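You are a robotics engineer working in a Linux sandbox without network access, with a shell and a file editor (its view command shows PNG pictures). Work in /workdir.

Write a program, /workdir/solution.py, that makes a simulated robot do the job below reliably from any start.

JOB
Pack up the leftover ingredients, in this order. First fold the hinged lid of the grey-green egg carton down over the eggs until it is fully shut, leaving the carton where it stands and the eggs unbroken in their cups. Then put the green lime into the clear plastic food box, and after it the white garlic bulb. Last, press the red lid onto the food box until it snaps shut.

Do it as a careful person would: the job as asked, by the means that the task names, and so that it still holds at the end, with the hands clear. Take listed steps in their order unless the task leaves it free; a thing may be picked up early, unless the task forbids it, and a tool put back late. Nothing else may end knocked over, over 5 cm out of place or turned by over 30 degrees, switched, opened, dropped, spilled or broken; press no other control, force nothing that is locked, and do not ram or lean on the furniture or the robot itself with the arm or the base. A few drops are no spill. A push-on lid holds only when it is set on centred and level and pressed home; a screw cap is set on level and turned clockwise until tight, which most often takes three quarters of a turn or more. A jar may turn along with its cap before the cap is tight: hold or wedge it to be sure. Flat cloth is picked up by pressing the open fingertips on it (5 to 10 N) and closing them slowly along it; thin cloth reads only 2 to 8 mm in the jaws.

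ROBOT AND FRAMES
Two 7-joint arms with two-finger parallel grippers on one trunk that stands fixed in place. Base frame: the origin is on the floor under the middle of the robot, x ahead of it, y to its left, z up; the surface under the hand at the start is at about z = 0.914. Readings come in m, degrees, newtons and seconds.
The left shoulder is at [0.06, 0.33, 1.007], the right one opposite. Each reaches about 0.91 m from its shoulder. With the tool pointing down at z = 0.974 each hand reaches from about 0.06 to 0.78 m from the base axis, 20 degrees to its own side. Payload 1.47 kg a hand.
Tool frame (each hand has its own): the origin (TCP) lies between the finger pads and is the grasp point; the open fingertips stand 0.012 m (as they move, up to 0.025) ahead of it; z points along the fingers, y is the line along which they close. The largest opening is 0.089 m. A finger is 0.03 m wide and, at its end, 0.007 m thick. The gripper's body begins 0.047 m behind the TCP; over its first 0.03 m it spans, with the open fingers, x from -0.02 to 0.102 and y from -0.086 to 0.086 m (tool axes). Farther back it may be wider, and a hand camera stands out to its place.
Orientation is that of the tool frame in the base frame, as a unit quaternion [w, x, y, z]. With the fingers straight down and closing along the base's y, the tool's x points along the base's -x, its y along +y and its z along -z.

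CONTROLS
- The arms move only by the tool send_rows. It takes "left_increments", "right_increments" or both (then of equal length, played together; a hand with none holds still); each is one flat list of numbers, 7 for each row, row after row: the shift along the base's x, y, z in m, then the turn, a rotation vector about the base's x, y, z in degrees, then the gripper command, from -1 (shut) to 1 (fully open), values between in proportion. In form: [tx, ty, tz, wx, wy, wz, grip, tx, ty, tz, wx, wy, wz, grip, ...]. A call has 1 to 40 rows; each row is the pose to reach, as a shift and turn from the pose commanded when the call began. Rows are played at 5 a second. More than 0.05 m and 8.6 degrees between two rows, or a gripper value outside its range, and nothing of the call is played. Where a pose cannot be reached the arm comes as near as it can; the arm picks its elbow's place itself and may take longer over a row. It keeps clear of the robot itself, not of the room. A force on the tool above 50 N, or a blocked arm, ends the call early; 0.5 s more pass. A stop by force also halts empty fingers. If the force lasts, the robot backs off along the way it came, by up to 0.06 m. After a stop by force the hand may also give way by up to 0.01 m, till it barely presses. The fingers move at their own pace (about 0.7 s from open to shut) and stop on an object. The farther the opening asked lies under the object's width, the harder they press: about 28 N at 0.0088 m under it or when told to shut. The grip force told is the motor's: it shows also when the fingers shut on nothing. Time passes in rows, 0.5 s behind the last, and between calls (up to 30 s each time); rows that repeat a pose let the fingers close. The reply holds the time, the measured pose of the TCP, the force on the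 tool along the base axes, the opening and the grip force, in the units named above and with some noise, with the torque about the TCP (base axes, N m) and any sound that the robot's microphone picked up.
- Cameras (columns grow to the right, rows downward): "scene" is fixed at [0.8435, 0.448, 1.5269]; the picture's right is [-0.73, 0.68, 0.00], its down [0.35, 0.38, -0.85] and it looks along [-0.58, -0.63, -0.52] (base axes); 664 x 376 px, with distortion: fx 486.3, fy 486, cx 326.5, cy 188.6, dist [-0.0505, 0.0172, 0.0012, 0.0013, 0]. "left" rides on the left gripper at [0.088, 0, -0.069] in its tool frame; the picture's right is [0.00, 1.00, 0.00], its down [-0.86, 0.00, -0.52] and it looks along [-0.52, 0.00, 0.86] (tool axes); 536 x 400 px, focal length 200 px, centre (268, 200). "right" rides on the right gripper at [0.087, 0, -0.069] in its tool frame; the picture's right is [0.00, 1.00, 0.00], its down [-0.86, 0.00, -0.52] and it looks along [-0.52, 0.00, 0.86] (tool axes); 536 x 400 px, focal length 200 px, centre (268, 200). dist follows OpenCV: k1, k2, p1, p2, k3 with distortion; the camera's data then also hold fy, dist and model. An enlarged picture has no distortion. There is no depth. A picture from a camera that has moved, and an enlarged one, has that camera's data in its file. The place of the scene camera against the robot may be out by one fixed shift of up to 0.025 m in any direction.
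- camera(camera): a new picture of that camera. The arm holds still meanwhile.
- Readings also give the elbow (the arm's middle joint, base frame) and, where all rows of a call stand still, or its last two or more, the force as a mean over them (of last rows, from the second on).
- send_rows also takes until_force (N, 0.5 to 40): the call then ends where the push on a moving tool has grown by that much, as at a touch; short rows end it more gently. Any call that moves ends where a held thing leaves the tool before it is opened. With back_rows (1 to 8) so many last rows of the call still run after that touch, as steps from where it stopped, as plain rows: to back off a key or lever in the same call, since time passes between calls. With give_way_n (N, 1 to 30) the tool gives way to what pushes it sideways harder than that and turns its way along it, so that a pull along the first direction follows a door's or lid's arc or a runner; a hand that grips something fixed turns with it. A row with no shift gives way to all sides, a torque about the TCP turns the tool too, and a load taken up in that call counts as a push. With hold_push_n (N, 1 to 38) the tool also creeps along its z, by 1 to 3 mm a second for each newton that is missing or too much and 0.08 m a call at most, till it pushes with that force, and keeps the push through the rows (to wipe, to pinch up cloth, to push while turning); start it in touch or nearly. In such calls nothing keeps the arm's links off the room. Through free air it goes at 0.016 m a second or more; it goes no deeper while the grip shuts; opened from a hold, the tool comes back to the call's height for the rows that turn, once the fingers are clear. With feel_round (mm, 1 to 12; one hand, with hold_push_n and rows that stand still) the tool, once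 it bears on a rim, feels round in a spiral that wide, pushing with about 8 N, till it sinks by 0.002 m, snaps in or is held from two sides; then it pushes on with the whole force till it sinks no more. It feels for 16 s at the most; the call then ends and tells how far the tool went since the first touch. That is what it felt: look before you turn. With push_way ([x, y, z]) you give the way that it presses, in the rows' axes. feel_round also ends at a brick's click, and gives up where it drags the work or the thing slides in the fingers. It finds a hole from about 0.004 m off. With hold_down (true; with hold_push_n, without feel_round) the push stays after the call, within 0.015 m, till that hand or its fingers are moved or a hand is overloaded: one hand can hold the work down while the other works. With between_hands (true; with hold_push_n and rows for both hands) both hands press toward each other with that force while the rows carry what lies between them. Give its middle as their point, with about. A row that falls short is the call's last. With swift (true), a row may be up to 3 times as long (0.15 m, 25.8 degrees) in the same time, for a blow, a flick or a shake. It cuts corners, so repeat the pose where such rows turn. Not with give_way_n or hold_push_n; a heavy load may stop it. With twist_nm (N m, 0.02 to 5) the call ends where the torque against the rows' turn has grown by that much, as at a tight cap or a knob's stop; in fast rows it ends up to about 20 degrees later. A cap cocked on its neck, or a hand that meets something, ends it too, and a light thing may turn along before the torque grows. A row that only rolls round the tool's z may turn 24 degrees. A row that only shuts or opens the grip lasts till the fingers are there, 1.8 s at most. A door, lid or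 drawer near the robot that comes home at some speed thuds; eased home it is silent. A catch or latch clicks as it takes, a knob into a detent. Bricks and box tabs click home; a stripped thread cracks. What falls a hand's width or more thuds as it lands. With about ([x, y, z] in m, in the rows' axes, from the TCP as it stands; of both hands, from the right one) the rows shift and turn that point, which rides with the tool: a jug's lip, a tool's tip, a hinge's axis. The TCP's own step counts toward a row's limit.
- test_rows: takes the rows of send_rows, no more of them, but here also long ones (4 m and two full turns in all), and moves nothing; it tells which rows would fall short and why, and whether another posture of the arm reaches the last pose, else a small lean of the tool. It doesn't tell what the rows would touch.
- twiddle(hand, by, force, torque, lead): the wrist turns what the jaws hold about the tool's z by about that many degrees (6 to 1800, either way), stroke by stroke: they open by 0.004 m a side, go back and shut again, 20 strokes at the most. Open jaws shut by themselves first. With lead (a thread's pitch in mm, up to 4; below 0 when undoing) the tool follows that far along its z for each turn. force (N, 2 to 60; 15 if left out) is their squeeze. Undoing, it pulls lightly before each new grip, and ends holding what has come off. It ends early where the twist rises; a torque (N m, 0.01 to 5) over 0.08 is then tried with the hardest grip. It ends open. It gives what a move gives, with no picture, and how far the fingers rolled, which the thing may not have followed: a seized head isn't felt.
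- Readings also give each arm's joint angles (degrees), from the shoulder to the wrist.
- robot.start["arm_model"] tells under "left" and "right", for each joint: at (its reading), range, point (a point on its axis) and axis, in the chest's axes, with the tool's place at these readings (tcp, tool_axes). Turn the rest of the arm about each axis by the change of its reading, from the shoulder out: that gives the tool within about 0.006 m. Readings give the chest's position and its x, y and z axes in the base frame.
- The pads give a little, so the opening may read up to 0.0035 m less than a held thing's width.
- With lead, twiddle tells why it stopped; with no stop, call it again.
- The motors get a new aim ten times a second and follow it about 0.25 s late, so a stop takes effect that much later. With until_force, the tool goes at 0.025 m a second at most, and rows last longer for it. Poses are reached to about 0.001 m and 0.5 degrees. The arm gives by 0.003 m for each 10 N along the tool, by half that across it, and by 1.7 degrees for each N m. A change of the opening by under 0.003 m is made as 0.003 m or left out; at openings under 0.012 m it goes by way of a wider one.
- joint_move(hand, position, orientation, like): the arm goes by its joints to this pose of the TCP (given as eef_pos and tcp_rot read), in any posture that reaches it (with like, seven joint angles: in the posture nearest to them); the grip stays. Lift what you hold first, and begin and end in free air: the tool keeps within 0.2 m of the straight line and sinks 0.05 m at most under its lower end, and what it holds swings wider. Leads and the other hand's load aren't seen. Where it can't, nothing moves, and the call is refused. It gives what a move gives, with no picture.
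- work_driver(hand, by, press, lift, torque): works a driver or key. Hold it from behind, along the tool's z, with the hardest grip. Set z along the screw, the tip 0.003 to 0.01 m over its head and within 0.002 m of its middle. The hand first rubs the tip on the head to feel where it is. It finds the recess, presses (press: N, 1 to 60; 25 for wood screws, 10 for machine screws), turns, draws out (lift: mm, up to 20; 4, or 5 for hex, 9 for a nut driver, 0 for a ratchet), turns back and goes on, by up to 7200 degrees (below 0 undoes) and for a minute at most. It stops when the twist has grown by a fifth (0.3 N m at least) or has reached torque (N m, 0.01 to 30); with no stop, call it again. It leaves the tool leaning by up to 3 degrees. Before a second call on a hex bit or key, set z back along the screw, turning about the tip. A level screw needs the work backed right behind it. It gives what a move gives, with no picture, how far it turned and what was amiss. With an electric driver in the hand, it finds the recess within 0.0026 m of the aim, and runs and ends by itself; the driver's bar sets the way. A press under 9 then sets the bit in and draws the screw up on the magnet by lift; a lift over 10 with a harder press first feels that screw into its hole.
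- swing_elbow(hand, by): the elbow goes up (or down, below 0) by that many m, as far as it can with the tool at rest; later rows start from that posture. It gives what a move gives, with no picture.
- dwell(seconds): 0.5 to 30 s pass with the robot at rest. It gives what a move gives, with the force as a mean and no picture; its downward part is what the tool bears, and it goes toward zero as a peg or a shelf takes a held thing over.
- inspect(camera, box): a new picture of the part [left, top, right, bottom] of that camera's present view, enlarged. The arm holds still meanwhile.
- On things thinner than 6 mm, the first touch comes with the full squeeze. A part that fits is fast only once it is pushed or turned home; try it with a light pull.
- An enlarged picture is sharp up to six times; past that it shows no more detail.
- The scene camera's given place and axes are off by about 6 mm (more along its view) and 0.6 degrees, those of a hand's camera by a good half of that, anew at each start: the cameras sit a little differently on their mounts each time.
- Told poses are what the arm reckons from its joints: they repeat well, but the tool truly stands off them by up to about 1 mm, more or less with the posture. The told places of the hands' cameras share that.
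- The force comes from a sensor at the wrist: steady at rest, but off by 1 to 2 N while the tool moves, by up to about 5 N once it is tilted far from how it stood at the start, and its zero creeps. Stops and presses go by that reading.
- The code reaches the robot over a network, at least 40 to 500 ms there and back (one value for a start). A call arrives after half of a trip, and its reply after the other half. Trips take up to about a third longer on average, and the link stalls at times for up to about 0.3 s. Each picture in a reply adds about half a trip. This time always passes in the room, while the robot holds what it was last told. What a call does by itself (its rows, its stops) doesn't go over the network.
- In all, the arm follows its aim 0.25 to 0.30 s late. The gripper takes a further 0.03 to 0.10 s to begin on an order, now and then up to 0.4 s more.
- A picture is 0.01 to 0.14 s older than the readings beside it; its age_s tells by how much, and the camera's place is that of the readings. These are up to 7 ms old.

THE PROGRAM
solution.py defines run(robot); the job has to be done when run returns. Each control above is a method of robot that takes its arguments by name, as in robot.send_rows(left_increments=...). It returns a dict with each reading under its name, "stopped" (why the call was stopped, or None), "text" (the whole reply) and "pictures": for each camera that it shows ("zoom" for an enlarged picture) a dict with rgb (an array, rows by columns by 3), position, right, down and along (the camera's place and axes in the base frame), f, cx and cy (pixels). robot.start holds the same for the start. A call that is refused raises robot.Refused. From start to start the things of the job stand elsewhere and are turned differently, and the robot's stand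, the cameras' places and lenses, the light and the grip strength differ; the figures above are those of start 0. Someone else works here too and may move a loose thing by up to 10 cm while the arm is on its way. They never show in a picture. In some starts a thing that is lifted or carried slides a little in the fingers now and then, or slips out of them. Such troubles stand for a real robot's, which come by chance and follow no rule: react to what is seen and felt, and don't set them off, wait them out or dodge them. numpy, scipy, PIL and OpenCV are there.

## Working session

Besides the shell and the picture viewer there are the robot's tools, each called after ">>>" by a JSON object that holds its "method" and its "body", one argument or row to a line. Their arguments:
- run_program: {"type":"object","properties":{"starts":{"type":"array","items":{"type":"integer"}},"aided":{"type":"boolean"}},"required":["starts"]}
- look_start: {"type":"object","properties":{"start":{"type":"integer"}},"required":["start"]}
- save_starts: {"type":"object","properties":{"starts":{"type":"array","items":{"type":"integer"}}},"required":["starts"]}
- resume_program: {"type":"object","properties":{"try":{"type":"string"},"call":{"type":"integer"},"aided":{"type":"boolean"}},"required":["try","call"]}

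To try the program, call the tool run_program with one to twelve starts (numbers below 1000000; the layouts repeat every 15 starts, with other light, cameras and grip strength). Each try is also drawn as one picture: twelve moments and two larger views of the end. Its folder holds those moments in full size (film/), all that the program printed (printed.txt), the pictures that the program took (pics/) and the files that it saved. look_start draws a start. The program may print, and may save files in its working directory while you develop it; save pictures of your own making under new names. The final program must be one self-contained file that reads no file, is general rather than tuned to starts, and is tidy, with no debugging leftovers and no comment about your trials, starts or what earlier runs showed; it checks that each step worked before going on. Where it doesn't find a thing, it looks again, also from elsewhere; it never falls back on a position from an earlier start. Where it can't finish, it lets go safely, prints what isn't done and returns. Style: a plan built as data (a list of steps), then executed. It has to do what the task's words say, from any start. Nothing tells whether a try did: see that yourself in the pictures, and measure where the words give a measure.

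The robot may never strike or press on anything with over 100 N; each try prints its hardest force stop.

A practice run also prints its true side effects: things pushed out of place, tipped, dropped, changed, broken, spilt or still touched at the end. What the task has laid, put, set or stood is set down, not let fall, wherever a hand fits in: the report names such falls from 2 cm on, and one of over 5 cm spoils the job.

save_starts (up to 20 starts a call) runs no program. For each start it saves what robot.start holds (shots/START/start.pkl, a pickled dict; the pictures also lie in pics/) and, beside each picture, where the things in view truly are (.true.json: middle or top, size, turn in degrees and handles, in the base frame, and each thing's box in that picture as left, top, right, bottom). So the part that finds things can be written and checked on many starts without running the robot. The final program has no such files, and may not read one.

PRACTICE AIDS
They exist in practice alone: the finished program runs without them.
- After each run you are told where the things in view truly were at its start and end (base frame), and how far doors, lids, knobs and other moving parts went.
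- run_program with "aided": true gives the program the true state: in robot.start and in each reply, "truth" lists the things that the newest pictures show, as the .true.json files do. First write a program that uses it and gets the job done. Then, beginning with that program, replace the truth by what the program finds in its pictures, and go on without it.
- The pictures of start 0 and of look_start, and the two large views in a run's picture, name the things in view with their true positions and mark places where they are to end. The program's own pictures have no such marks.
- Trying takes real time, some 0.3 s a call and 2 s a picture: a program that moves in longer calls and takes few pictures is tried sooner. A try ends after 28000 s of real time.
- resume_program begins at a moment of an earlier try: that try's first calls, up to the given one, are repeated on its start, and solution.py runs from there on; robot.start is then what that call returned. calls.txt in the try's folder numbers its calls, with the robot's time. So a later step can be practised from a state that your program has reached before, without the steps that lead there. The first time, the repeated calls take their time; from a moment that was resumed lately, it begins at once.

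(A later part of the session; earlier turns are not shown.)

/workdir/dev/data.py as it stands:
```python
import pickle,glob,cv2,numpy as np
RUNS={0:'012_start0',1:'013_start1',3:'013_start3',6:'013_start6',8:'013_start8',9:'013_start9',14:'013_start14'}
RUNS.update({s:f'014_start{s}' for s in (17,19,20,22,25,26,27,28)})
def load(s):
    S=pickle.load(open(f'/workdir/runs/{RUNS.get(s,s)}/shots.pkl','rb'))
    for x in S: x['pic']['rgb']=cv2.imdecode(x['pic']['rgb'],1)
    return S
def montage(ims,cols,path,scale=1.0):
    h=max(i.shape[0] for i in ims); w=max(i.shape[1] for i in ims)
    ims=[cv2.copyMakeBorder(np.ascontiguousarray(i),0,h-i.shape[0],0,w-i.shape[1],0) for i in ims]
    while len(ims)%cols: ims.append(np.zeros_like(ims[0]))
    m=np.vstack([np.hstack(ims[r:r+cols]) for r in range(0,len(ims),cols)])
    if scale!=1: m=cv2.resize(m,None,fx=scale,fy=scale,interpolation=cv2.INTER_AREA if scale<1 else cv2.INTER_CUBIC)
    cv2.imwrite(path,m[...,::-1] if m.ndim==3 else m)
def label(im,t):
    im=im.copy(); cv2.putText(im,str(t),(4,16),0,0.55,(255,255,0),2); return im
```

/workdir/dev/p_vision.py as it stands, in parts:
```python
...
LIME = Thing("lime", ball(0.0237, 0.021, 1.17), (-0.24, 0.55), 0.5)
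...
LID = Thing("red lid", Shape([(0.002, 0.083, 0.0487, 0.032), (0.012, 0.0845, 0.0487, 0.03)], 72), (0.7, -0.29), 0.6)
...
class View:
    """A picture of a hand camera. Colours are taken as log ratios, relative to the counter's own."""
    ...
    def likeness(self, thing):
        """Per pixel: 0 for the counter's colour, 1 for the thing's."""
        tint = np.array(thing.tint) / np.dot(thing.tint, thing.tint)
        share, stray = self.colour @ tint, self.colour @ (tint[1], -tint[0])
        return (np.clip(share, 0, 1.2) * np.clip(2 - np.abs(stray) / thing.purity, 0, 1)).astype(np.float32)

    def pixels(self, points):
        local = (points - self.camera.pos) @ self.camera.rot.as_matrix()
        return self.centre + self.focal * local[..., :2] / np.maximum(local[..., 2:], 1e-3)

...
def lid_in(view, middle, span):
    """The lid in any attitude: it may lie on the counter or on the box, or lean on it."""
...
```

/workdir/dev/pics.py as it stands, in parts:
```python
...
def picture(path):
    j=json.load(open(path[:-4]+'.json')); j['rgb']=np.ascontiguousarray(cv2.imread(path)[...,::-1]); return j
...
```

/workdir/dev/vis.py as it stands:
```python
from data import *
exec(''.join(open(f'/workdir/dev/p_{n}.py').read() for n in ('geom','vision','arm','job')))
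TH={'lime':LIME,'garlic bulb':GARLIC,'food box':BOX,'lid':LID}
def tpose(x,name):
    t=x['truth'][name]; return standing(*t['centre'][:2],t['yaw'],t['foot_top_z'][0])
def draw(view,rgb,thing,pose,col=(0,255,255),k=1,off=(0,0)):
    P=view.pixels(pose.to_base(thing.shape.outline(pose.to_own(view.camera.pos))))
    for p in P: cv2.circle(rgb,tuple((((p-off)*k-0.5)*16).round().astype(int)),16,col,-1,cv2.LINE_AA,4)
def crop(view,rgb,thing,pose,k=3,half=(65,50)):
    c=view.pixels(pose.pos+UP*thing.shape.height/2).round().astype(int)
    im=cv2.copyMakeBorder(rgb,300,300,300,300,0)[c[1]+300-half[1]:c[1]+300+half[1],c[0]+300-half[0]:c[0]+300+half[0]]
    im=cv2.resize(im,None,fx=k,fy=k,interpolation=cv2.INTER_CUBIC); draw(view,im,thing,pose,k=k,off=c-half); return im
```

```bash
cd /workdir; cp solution.py dev/solution_031.py; tail -24 runs/031_start1010/calls.txt | cut -c1-220; echo; tail -24 runs/031_start1009/calls.txt | cut -c1-220; ls runs/031_start1010/pics | grep png | tr '\n' ' '; ls runs/031_start1010/film
```

```text
72 127.6 s camera
73 130.4 s send_rows
74 130.5 s camera
75 131.8 s send_rows
76 134.2 s send_rows
77 136.8 s send_rows
78 138.5 s send_rows
79 140.1 s send_rows
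80 143.5 s send_rows
81 143.6 s camera
82 144.8 s send_rows
83 145.9 s send_rows
84 146.0 s camera
85 147.6 s send_rows
86 147.6 s camera
87 153.5 s send_rows
88 156.9 s send_rows
89 160.3 s send_rows
90 163.7 s send_rows
91 165.3 s send_rows
92 166.9 s send_rows
93 168.0 s send_rows
94 169.0 s send_rows
95 169.1 s camera

79 159.2 s camera
80 162.8 s send_rows
81 163.1 s camera
82 165.0 s send_rows
83 167.6 s send_rows
84 170.7 s send_rows
85 174.0 s send_rows
86 175.9 s send_rows
87 179.6 s send_rows
88 179.8 s camera
89 181.3 s send_rows
90 182.5 s send_rows
91 182.8 s camera
92 184.6 s send_rows
93 184.9 s camera
94 190.8 s send_rows
95 194.4 s send_rows
96 198.0 s send_rows
97 201.6 s send_rows
98 203.6 s send_rows
99 205.4 s send_rows
100 206.6 s send_rows
101 207.9 s send_rows
102 208.2 s camera
000_left.png 000_right.png 000_scene.png 002_left.png 005_left.png 007_left.png 017_left.png 021_right.png 024_right.png 026_right.png 029_right.png 031_right.png 034_right.png 036_right.png 039_right.png 046_right.png 055_right.png 057_right.png 060_right.png 062_right.png 069_right.png 078_right.png 080_right.png 083_right.png 086_right.png 092_right.png 094_right.png 102_right.png 106_right.png 108_right.png 119_right.png 00_0s.png
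01_12s.png
02_30s.png
03_45s.png
04_57s.png
05_68s.png
06_85s.png
07_98s.png
08_110s.png
09_128s.png
10_153s.png
11_169s.png
```

```bash
cd /workdir/dev; cat > t28.py <<'E'
from vis import *
import sys,glob
ims=[]
for d in sorted(glob.glob(f'/workdir/runs/{sys.argv[1]}_*')):
    fs=sorted(glob.glob(d+'/pics/*_right.png')); P=[picture(f) for f in fs]
    tan=View(P[0],np.zeros(6)).tan
    last=View(P[-1],np.zeros(6),tan); lid=lid_in(last,last.camera.pos,(0.15,0.15)).pose
    best_=None
    for p in P[8:-1]:
        v=View(p,np.zeros(6),tan)
        if np.linalg.norm((v.camera.pos-lid.pos)[:2])<0.1 and v.camera.pos[2]>1.13:
            c=v.pixels(lid.pos).astype(int)
            if v.likeness(LID)[c[1]-15:c[1]+15,c[0]-40:c[0]+40].mean()<0.2 and v.likeness(LIME)[max(0,c[1]-50):c[1]+50,c[0]-100:c[0]+100].mean()>0.04: best_=(p,c)
    for p,c in (best_,(P[-1],last.pixels(lid.pos).astype(int))):
        im=cv2.copyMakeBorder(p['rgb'],200,200,200,200,0)[c[1]+200-85:c[1]+200+85,c[0]+200-130:c[0]+200+130].copy()
        ims.append(label(im,d.split('start')[1]))
montage(ims,6,'/tmp/a.png')
E
python3 t28.py 031
```

```text
Traceback (most recent call last):
  File "/workdir/dev/t28.py", line 5, in <module>
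    fs=sorted(glob.glob(d+'/pics/*_right.png')); P=[picture(f) for f in fs]
                                                    ^^^^^^^
NameError: name 'picture' is not defined
```

View /tmp/a.png

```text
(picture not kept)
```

View /workdir/runs/031_start1010/film.png

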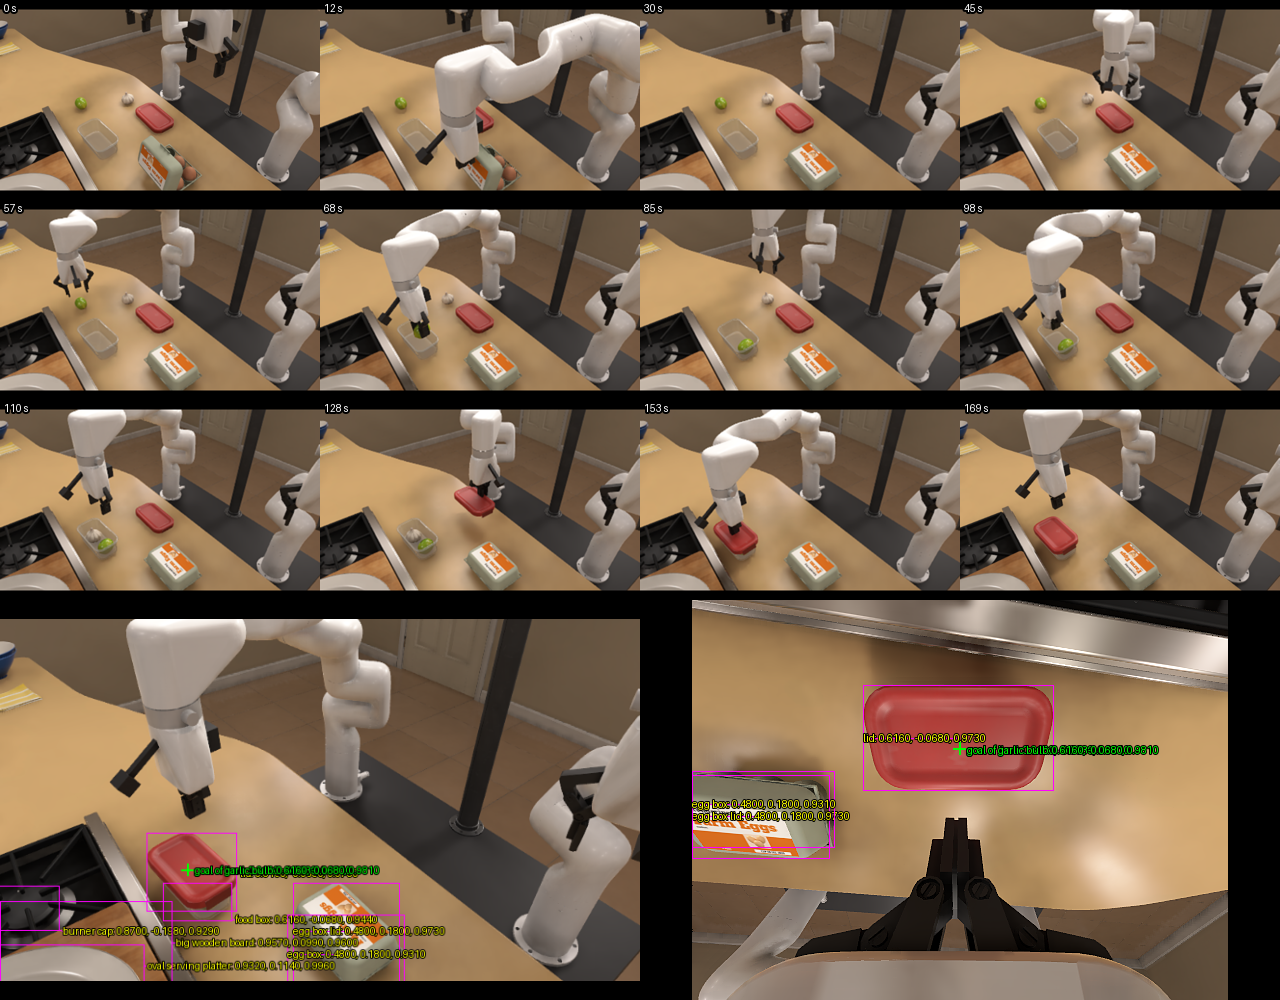

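```bash
cd /workdir/dev; sed -i '1s/.*/from t18 import */' t28.py; python3 t28.py 031 && echo ok
```

```text
ok
```

View /tmp/a.png

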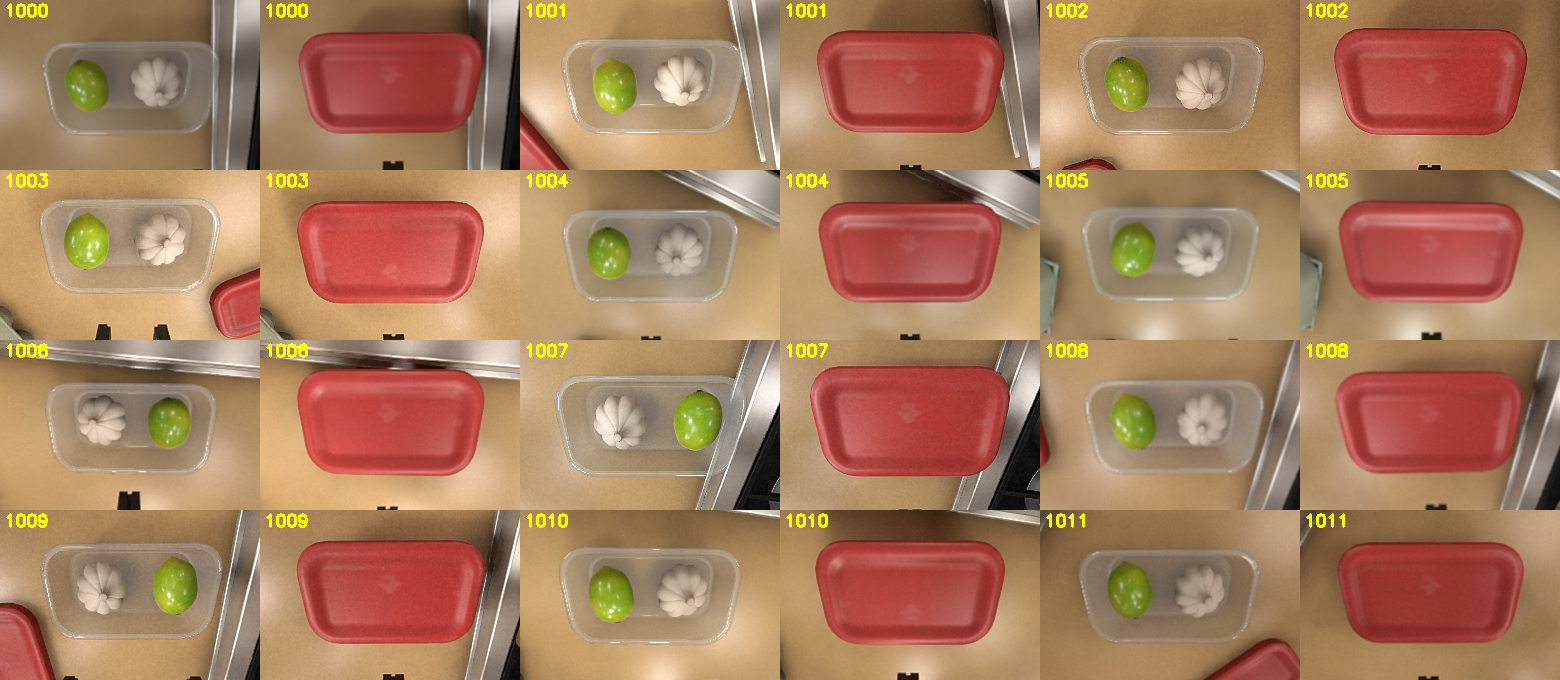

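>>> {"method": "run_program", "body": {
  "starts": [1012,1013,1014,52147,310208,777774,48211,905423,123456,640021,88888,271832]
}}

```text
start 1012: the program ran to its end; ended at 173 s after 96 calls; force stops 0; side effects: none; picture: runs/032_start1012/film.png
truly, at the start (base frame, m): egg box lid middle [0.543, 0.23, 1.007], turned to 75.0 degrees (shut 0.0, open 150.0); lime middle [0.404, -0.388, 0.937], turned -118.0 degrees; food box middle [0.62, -0.135, 0.944], turned 29.0 degrees; garlic bulb middle [0.551, -0.341, 0.94], turned -153.0 degrees; lid middle [0.37, -0.196, 0.922], turned -90.0 degrees; egg middle [0.455, 0.23, 0.947], turned 180.0 degrees; egg middle [0.505, 0.23, 0.947], turned 180.0 degrees; egg box middle [0.48, 0.23, 0.931], turned -90.0 degrees; egg middle [0.455, 0.281, 0.947], turned 180.0 degrees; egg middle [0.505, 0.281, 0.947], turned 180.0 degrees
truly, at the end (base frame, m): egg box lid middle [0.48, 0.23, 0.973], turned to -0.0 degrees (shut 0.0, open 150.0); food box middle [0.616, -0.127, 0.944], turned 25.0 degrees; lid middle [0.616, -0.127, 0.973], turned -155.0 degrees; burner cap middle [0.87, -0.148, 0.929], turned -90.0 degrees; egg box middle [0.48, 0.23, 0.931], turned -90.0 degrees; oval serving platter middle [0.932, 0.164, 0.996], turned -97.0 degrees; wok side grate middle [1.008, -0.147, 0.927], turned -90.0 degrees
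truly, parts that move: egg box lid turns from 0 (shut) to 150 (open) degrees: 75 at the start, -0 to 75 on the way, -0 at the end
All done.

start 1013: the program ran to its end; ended at 230 s after 130 calls; force stops 0; side effects: none; picture: runs/032_start1013/film.png
truly, at the start (base frame, m): egg box lid middle [0.543, 0.23, 1.007], turned to 75.0 degrees (shut 0.0, open 150.0); lime middle [0.665, -0.019, 0.937], turned 66.0 degrees; food box middle [0.523, 0.036, 0.944], turned 82.0 degrees; garlic bulb middle [0.51, -0.151, 0.94], turned -15.0 degrees; egg middle [0.455, 0.23, 0.947], turned 180.0 degrees; egg middle [0.455, 0.28, 0.947], turned 180.0 degrees; lid middle [0.37, 0.0, 0.922], turned -90.0 degrees; egg middle [0.505, 0.23, 0.947], turned 180.0 degrees; egg box middle [0.48, 0.23, 0.931], turned -90.0 degrees; egg middle [0.505, 0.28, 0.947], turned 180.0 degrees
truly, at the end (base frame, m): egg box lid middle [0.48, 0.23, 0.973], turned to -0.0 degrees (shut 0.0, open 150.0); food box middle [0.526, 0.035, 0.944], turned 81.0 degrees; lid middle [0.526, 0.035, 0.973], turned -99.0 degrees; egg box middle [0.48, 0.23, 0.931], turned -90.0 degrees
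truly, parts that move: egg box lid turns from 0 (shut) to 150 (open) degrees: 75 at the start, -0 to 75 on the way, -0 at the end
press the red lid onto the food box: the right hand did not get through: stopped in row 6 (right hand): the held thing left the tool; the commanded pose is now the measured one
press the red lid onto the food box: the lid did not lie flat
All done.

start 1014: the program ran to its end; ended at 181 s after 97 calls; force stops 0; side effects: none; picture: runs/032_start1014/film.png
truly, at the start (base frame, m): egg box lid middle [0.493, 0.13, 1.007], turned to 75.0 degrees (shut 0.0, open 150.0); lime middle [0.489, -0.462, 0.937], turned -105.0 degrees; food box middle [0.388, -0.051, 0.944], turned 1.0 degrees; garlic bulb middle [0.497, -0.146, 0.94], turned -84.0 degrees; lid middle [0.239, -0.15, 0.922], turned -90.0 degrees; egg middle [0.405, 0.13, 0.947], turned 180.0 degrees; egg middle [0.405, 0.18, 0.947], turned 180.0 degrees; egg middle [0.455, 0.13, 0.947], turned 180.0 degrees; egg box middle [0.43, 0.13, 0.931], turned -90.0 degrees; egg middle [0.455, 0.18, 0.947], turned 180.0 degrees
truly, at the end (base frame, m): egg box lid middle [0.43, 0.13, 0.973], turned to -0.0 degrees (shut 0.0, open 150.0); food box middle [0.385, -0.047, 0.944], turned 1.0 degrees; lid middle [0.385, -0.047, 0.973], turned -179.0 degrees; egg box middle [0.43, 0.13, 0.931], turned -90.0 degrees
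truly, parts that move: egg box lid turns from 0 (shut) to 150 (open) degrees: 75 at the start, -0 to 75 on the way, -0 at the end
All done.

start 52147: the program ran to its end; ended at 194 s after 96 calls; force stops 0; side effects: none; picture: runs/032_start52147/film.png
truly, at the start (base frame, m): egg box lid middle [0.543, 0.23, 1.007], turned to 75.0 degrees (shut 0.0, open 150.0); lime middle [0.404, -0.388, 0.937], turned -118.0 degrees; food box middle [0.62, -0.135, 0.944], turned 29.0 degrees; garlic bulb middle [0.551, -0.341, 0.94], turned -153.0 degrees; lid middle [0.37, -0.196, 0.922], turned -90.0 degrees; egg middle [0.455, 0.28, 0.947], turned 180.0 degrees; egg middle [0.505, 0.28, 0.947], turned 180.0 degrees; egg middle [0.455, 0.23, 0.947], turned 180.0 degrees; egg middle [0.505, 0.23, 0.947], turned 180.0 degrees; egg box middle [0.48, 0.23, 0.931], turned -90.0 degrees
truly, at the end (base frame, m): egg box lid middle [0.48, 0.23, 0.973], turned to -0.0 degrees (shut 0.0, open 150.0); lid middle [0.615, -0.131, 0.973], turned -151.0 degrees; burner cap middle [0.87, -0.148, 0.929], turned -90.0 degrees; egg box middle [0.48, 0.23, 0.931], turned -90.0 degrees; wok side grate middle [1.007, -0.147, 0.927], turned -90.0 degrees; oval serving platter middle [0.932, 0.164, 0.996], turned -97.0 degrees
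truly, parts that move: egg box lid turns from 0 (shut) to 150 (open) degrees: 75 at the start, -0 to 75 on the way, -0 at the end
All done.

start 310208: the program ran to its end; ended at 209 s after 102 calls; force stops 0; side effects: none; picture: runs/032_start310208/film.png
truly, at the start (base frame, m): egg box lid middle [0.543, 0.23, 1.007], turned to 75.0 degrees (shut 0.0, open 150.0); lime middle [0.665, -0.019, 0.937], turned 66.0 degrees; food box middle [0.523, 0.036, 0.944], turned 82.0 degrees; garlic bulb middle [0.51, -0.151, 0.94], turned -15.0 degrees; lid middle [0.37, 0.0, 0.922], turned -90.0 degrees; egg middle [0.455, 0.23, 0.947], turned 180.0 degrees; egg middle [0.455, 0.281, 0.947], turned 180.0 degrees; egg middle [0.505, 0.23, 0.947], turned 180.0 degrees; egg box middle [0.48, 0.23, 0.931], turned -90.0 degrees; egg middle [0.505, 0.281, 0.947], turned 180.0 degrees
truly, at the end (base frame, m): egg box lid middle [0.48, 0.23, 0.973], turned to -0.0 degrees (shut 0.0, open 150.0); food box middle [0.527, 0.037, 0.944], turned 81.0 degrees; lid middle [0.527, 0.037, 0.973], turned -99.0 degrees; egg box middle [0.48, 0.23, 0.931], turned -90.0 degrees
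truly, parts that move: egg box lid turns from 0 (shut) to 150 (open) degrees: 75 at the start, -0 to 75 on the way, -0 at the end
All done.

start 777774: the program ran to its end; ended at 178 s after 95 calls; force stops 0; side effects: none; picture: runs/032_start777774/film.png
truly, at the start (base frame, m): egg box lid middle [0.493, 0.13, 1.007], turned to 75.0 degrees (shut 0.0, open 150.0); lime middle [0.489, -0.462, 0.937], turned -105.0 degrees; food box middle [0.388, -0.051, 0.944], turned 1.0 degrees; garlic bulb middle [0.497, -0.146, 0.94], turned -84.0 degrees; egg middle [0.405, 0.13, 0.947], turned 180.0 degrees; egg middle [0.455, 0.13, 0.947], turned 180.0 degrees; egg middle [0.405, 0.18, 0.947], turned 180.0 degrees; egg box middle [0.43, 0.13, 0.931], turned -90.0 degrees; egg middle [0.455, 0.18, 0.947], turned 180.0 degrees; lid middle [0.239, -0.15, 0.922], turned -90.0 degrees
truly, at the end (base frame, m): egg box lid middle [0.43, 0.13, 0.973], turned to -0.0 degrees (shut 0.0, open 150.0); food box middle [0.386, -0.047, 0.944], turned 1.0 degrees; garlic bulb middle [0.419, -0.048, 0.944], turned 2.0 degrees; lid middle [0.386, -0.047, 0.973], turned -179.0 degrees; egg box middle [0.43, 0.13, 0.931], turned -90.0 degrees
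truly, parts that move: egg box lid turns from 0 (shut) to 150 (open) degrees: 75 at the start, -0 to 75 on the way, -0 at the end
All done.

start 48211: the program ran to its end; ended at 194 s after 103 calls; force stops 0; side effects: none; picture: runs/032_start48211/film.png
truly, at the start (base frame, m): egg box lid middle [0.593, 0.18, 1.007], turned to 75.0 degrees (shut 0.0, open 150.0); lime middle [0.588, -0.416, 0.937], turned -10.0 degrees; food box middle [0.701, -0.092, 0.944], turned 94.0 degrees; garlic bulb middle [0.583, -0.057, 0.94], turned -141.0 degrees; lid middle [0.462, -0.1, 0.922], turned -90.0 degrees; egg middle [0.505, 0.18, 0.947], turned 180.0 degrees; egg middle [0.505, 0.23, 0.947], turned 180.0 degrees; egg middle [0.555, 0.18, 0.947], turned 180.0 degrees; egg box middle [0.53, 0.18, 0.931], turned -90.0 degrees; egg middle [0.555, 0.23, 0.947], turned 180.0 degrees
truly, at the end (base frame, m): egg box lid middle [0.53, 0.18, 0.973], turned to -0.0 degrees (shut 0.0, open 150.0); food box middle [0.694, -0.098, 0.944], turned 93.0 degrees; lid middle [0.694, -0.098, 0.973], turned 93.0 degrees; burner cap middle [0.92, -0.198, 0.929], turned -90.0 degrees; egg box middle [0.53, 0.18, 0.931], turned -90.0 degrees; oval serving platter middle [0.982, 0.114, 0.996], turned -97.0 degrees; big wooden board middle [1.008, 0.099, 0.96], turned -90.0 degrees; wok side grate middle [1.057, -0.197, 0.927], turned -90.0 degrees
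truly, parts that move: egg box lid turns from 0 (shut) to 150 (open) degrees: 75 at the start, -0 to 75 on the way, -0 at the end
All done.

start 905423: the program ran to its end; ended at 199 s after 101 calls; force stops 0; side effects: none; picture: runs/032_start905423/film.png
truly, at the start (base frame, m): egg box lid middle [0.543, 0.23, 1.007], turned to 75.0 degrees (shut 0.0, open 150.0); lime middle [0.665, -0.019, 0.937], turned 66.0 degrees; food box middle [0.523, 0.036, 0.944], turned 82.0 degrees; garlic bulb middle [0.51, -0.151, 0.94], turned -15.0 degrees; lid middle [0.37, 0.0, 0.922], turned -90.0 degrees; egg middle [0.455, 0.23, 0.947], turned 180.0 degrees; egg middle [0.455, 0.28, 0.947], turned 180.0 degrees; egg middle [0.505, 0.23, 0.947], turned 180.0 degrees; egg box middle [0.48, 0.23, 0.931], turned -90.0 degrees; egg middle [0.505, 0.28, 0.947], turned 180.0 degrees
truly, at the end (base frame, m): egg box lid middle [0.48, 0.23, 0.973], turned to -0.0 degrees (shut 0.0, open 150.0); food box middle [0.532, 0.038, 0.944], turned 79.0 degrees; lid middle [0.532, 0.038, 0.973], turned -101.0 degrees; egg box middle [0.48, 0.23, 0.931], turned -90.0 degrees
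truly, parts that move: egg box lid turns from 0 (shut) to 150 (open) degrees: 75 at the start, -0 to 75 on the way, -0 at the end
All done.

start 123456: the program ran to its end; ended at 187 s after 105 calls; force stops 0; side effects: none; picture: runs/032_start123456/film.png
truly, at the start (base frame, m): egg box lid middle [0.593, 0.13, 1.007], turned to 75.0 degrees (shut 0.0, open 150.0); lime middle [0.538, -0.449, 0.937], turned -105.0 degrees; food box middle [0.61, -0.205, 0.944], turned -133.0 degrees; garlic bulb middle [0.714, -0.377, 0.94], turned 63.0 degrees; egg middle [0.505, 0.13, 0.947], turned 180.0 degrees; egg middle [0.555, 0.13, 0.947], turned 180.0 degrees; egg middle [0.505, 0.18, 0.947], turned 180.0 degrees; egg box middle [0.53, 0.13, 0.931], turned -90.0 degrees; egg middle [0.555, 0.18, 0.947], turned 180.0 degrees; lid middle [0.42, -0.185, 0.922], turned -90.0 degrees
truly, at the end (base frame, m): egg box lid middle [0.53, 0.13, 0.973], turned to -0.0 degrees (shut 0.0, open 150.0); food box middle [0.616, -0.206, 0.944], turned -133.0 degrees; lid middle [0.616, -0.206, 0.973], turned 47.0 degrees; egg box middle [0.53, 0.13, 0.931], turned -90.0 degrees; burner cap middle [0.92, -0.248, 0.929], turned -90.0 degrees
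truly, parts that move: egg box lid turns from 0 (shut) to 150 (open) degrees: 75 at the start, -0 to 75 on the way, -0 at the end
press the red lid onto the food box: the lid does not sit level on the box
press the red lid onto the food box: the lid's rim is not in the jaws
All done.

start 640021: the program ran to its end; ended at 222 s after 102 calls; force stops 0; side effects: none; picture: runs/032_start640021/film.png
truly, at the start (base frame, m): egg box lid middle [0.593, 0.18, 1.007], turned to 75.0 degrees (shut 0.0, open 150.0); lime middle [0.588, -0.416, 0.937], turned -10.0 degrees; food box middle [0.701, -0.092, 0.944], turned 94.0 degrees; garlic bulb middle [0.583, -0.057, 0.94], turned -141.0 degrees; lid middle [0.462, -0.1, 0.922], turned -90.0 degrees
truly, at the end (base frame, m): egg box lid middle [0.53, 0.18, 0.973], turned to -0.0 degrees (shut 0.0, open 150.0); food box middle [0.689, -0.094, 0.944], turned 93.0 degrees; lid middle [0.689, -0.094, 0.973], turned 93.0 degrees; burner cap middle [0.92, -0.198, 0.929], turned -90.0 degrees; egg box middle [0.53, 0.18, 0.931], turned -90.0 degrees; oval serving platter middle [0.982, 0.114, 0.996], turned -97.0 degrees; big wooden board middle [1.008, 0.099, 0.96], turned -90.0 degrees; wok side grate middle [1.057, -0.197, 0.927], turned -90.0 degrees
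truly, parts that move: egg box lid turns from 0 (shut) to 150 (open) degrees: 75 at the start, -0 to 75 on the way, -0 at the end
All done.

start 88888: the program ran to its end; ended at 240 s after 103 calls; force stops 0; side effects: none; picture: runs/032_start88888/film.png
truly, at the start (base frame, m): egg box lid middle [0.543, 0.13, 1.007], turned to 75.0 degrees (shut 0.0, open 150.0); lime middle [0.608, -0.281, 0.937], turned 97.0 degrees; food box middle [0.527, -0.141, 0.944], turned -115.0 degrees; garlic bulb middle [0.63, -0.455, 0.94], turned 118.0 degrees; lid middle [0.37, -0.293, 0.922], turned -90.0 degrees; egg middle [0.455, 0.18, 0.947], turned 180.0 degrees; egg middle [0.505, 0.18, 0.947], turned 180.0 degrees
truly, at the end (base frame, m): egg box lid middle [0.48, 0.13, 0.973], turned to -0.0 degrees (shut 0.0, open 150.0); food box middle [0.522, -0.136, 0.944], turned -114.0 degrees; lid middle [0.522, -0.136, 0.973], turned -114.0 degrees; egg box middle [0.48, 0.13, 0.931], turned -90.0 degrees; burner cap middle [0.87, -0.248, 0.929], turned -90.0 degrees
truly, parts that move: egg box lid turns from 0 (shut) to 150 (open) degrees: 75 at the start, -0 to 75 on the way, -0 at the end
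All done.

start 271832: the program ran to its end; ended at 221 s after 97 calls; force stops 0; side effects: none; picture: runs/032_start271832/film.png
truly, at the start (base frame, m): egg box lid middle [0.543, 0.18, 1.007], turned to 75.0 degrees (shut 0.0, open 150.0); lime middle [0.476, -0.021, 0.937], turned -4.0 degrees; food box middle [0.61, -0.132, 0.944], turned 8.0 degrees; garlic bulb middle [0.48, -0.306, 0.94], turned -16.0 degrees; lid middle [0.37, -0.068, 0.922], turned -90.0 degrees; egg middle [0.455, 0.18, 0.947], turned 180.0 degrees; egg middle [0.455, 0.231, 0.947], turned 180.0 degrees; egg middle [0.505, 0.18, 0.947], turned 180.0 degrees; egg box middle [0.48, 0.18, 0.931], turned -90.0 degrees; egg middle [0.505, 0.231, 0.947], turned 180.0 degrees
truly, at the end (base frame, m): egg box lid middle [0.48, 0.18, 0.973], turned to -0.0 degrees (shut 0.0, open 150.0); lime middle [0.654, -0.122, 0.941], turned 105.0 degrees; food box middle [0.608, -0.127, 0.944], turned 8.0 degrees; lid middle [0.608, -0.127, 0.973], turned -172.0 degrees; burner cap middle [0.87, -0.198, 0.929], turned -90.0 degrees; egg box middle [0.48, 0.18, 0.931], turned -90.0 degrees; wok side grate middle [1.008, -0.197, 0.927], turned -90.0 degrees; oval serving platter middle [0.932, 0.114, 0.996], turned -97.0 degrees; big wooden board middle [0.957, 0.099, 0.96], turned -90.0 degrees
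truly, parts that move: egg box lid turns from 0 (shut) to 150 (open) degrees: 75 at the start, -0 to 75 on the way, -0 at the end
All done.
```

```bash
cd /workdir/dev; python3 t28.py 032 && echo ok; cd ..; cmp solution.py runs/032_start1012/solution.py && cmp solution.py runs/031_start1000/solution.py && echo "same file"; grep -c "log.txt\|truth\|SEED" solution.py; grep -v "All done" runs/03[12]_*/printed.txt | cut -c1-170
```

```text
ok
same file
0
runs/031_start1003/printed.txt:press the red lid onto the food box: the lid has slid in the jaws
runs/031_start1004/printed.txt:press the red lid onto the food box: the right hand did not get through: stopped in row 5 (right hand): the held thing left the tool; the c
runs/031_start1009/printed.txt:press the red lid onto the food box: the lid did not slip over the rim
runs/031_start1010/printed.txt:press the red lid onto the food box: the lid did not slip over the rim
runs/032_start1013/printed.txt:press the red lid onto the food box: the right hand did not get through: stopped in row 6 (right hand): the held thing left the tool; the c
runs/032_start1013/printed.txt:press the red lid onto the food box: the lid did not lie flat
runs/032_start123456/printed.txt:press the red lid onto the food box: the lid does not sit level on the box
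runs/032_start123456/printed.txt:press the red lid onto the food box: the lid's rim is not in the jaws
```

View /tmp/a.png

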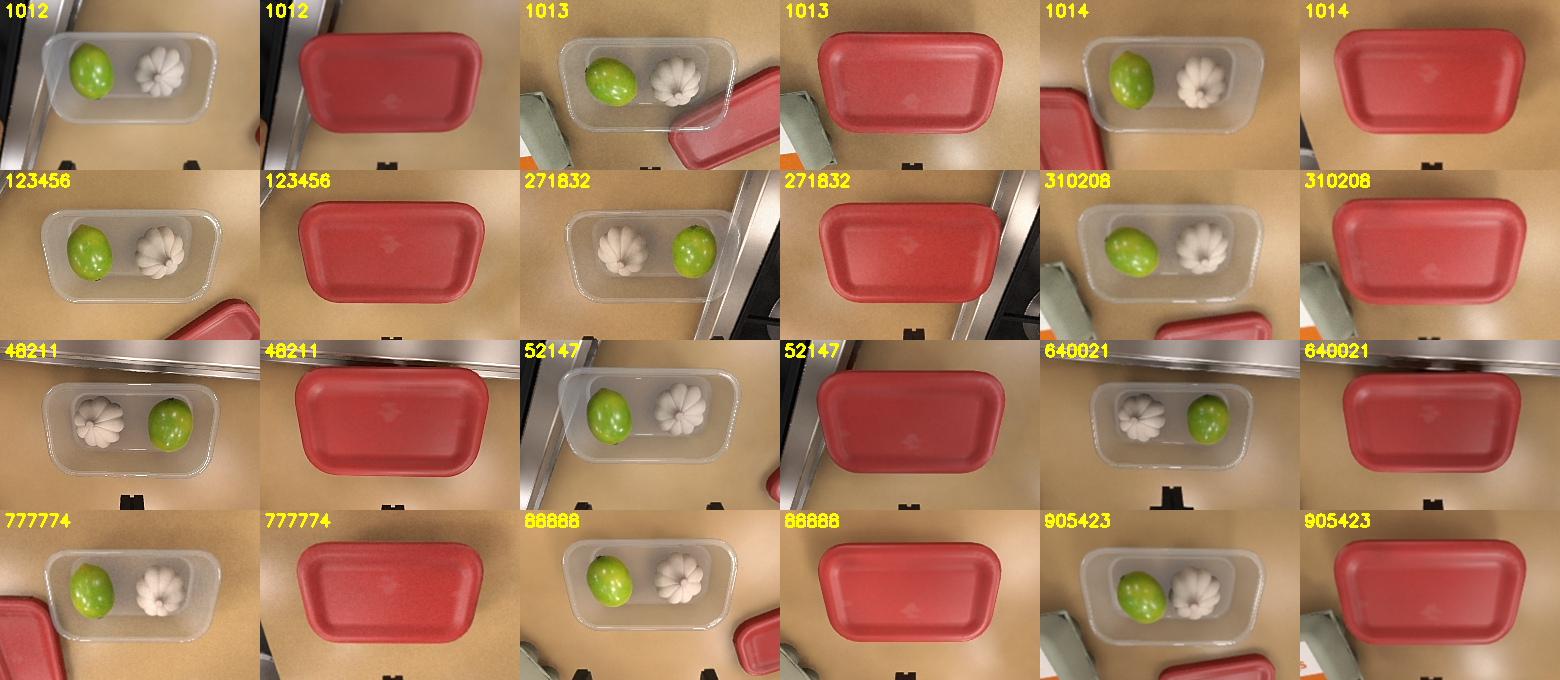

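View /workdir/runs/032_start1013/film.png

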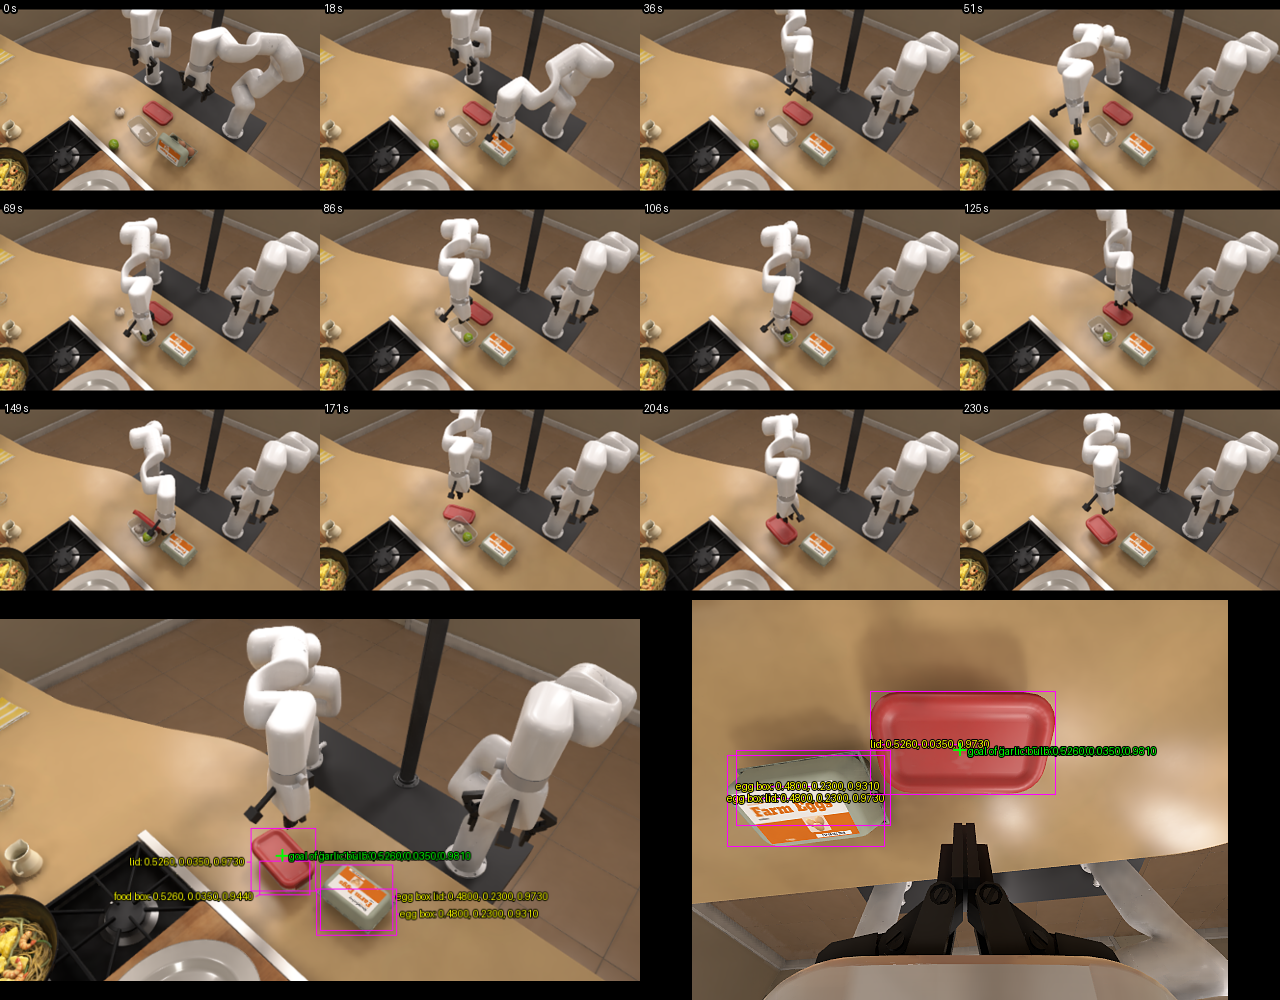

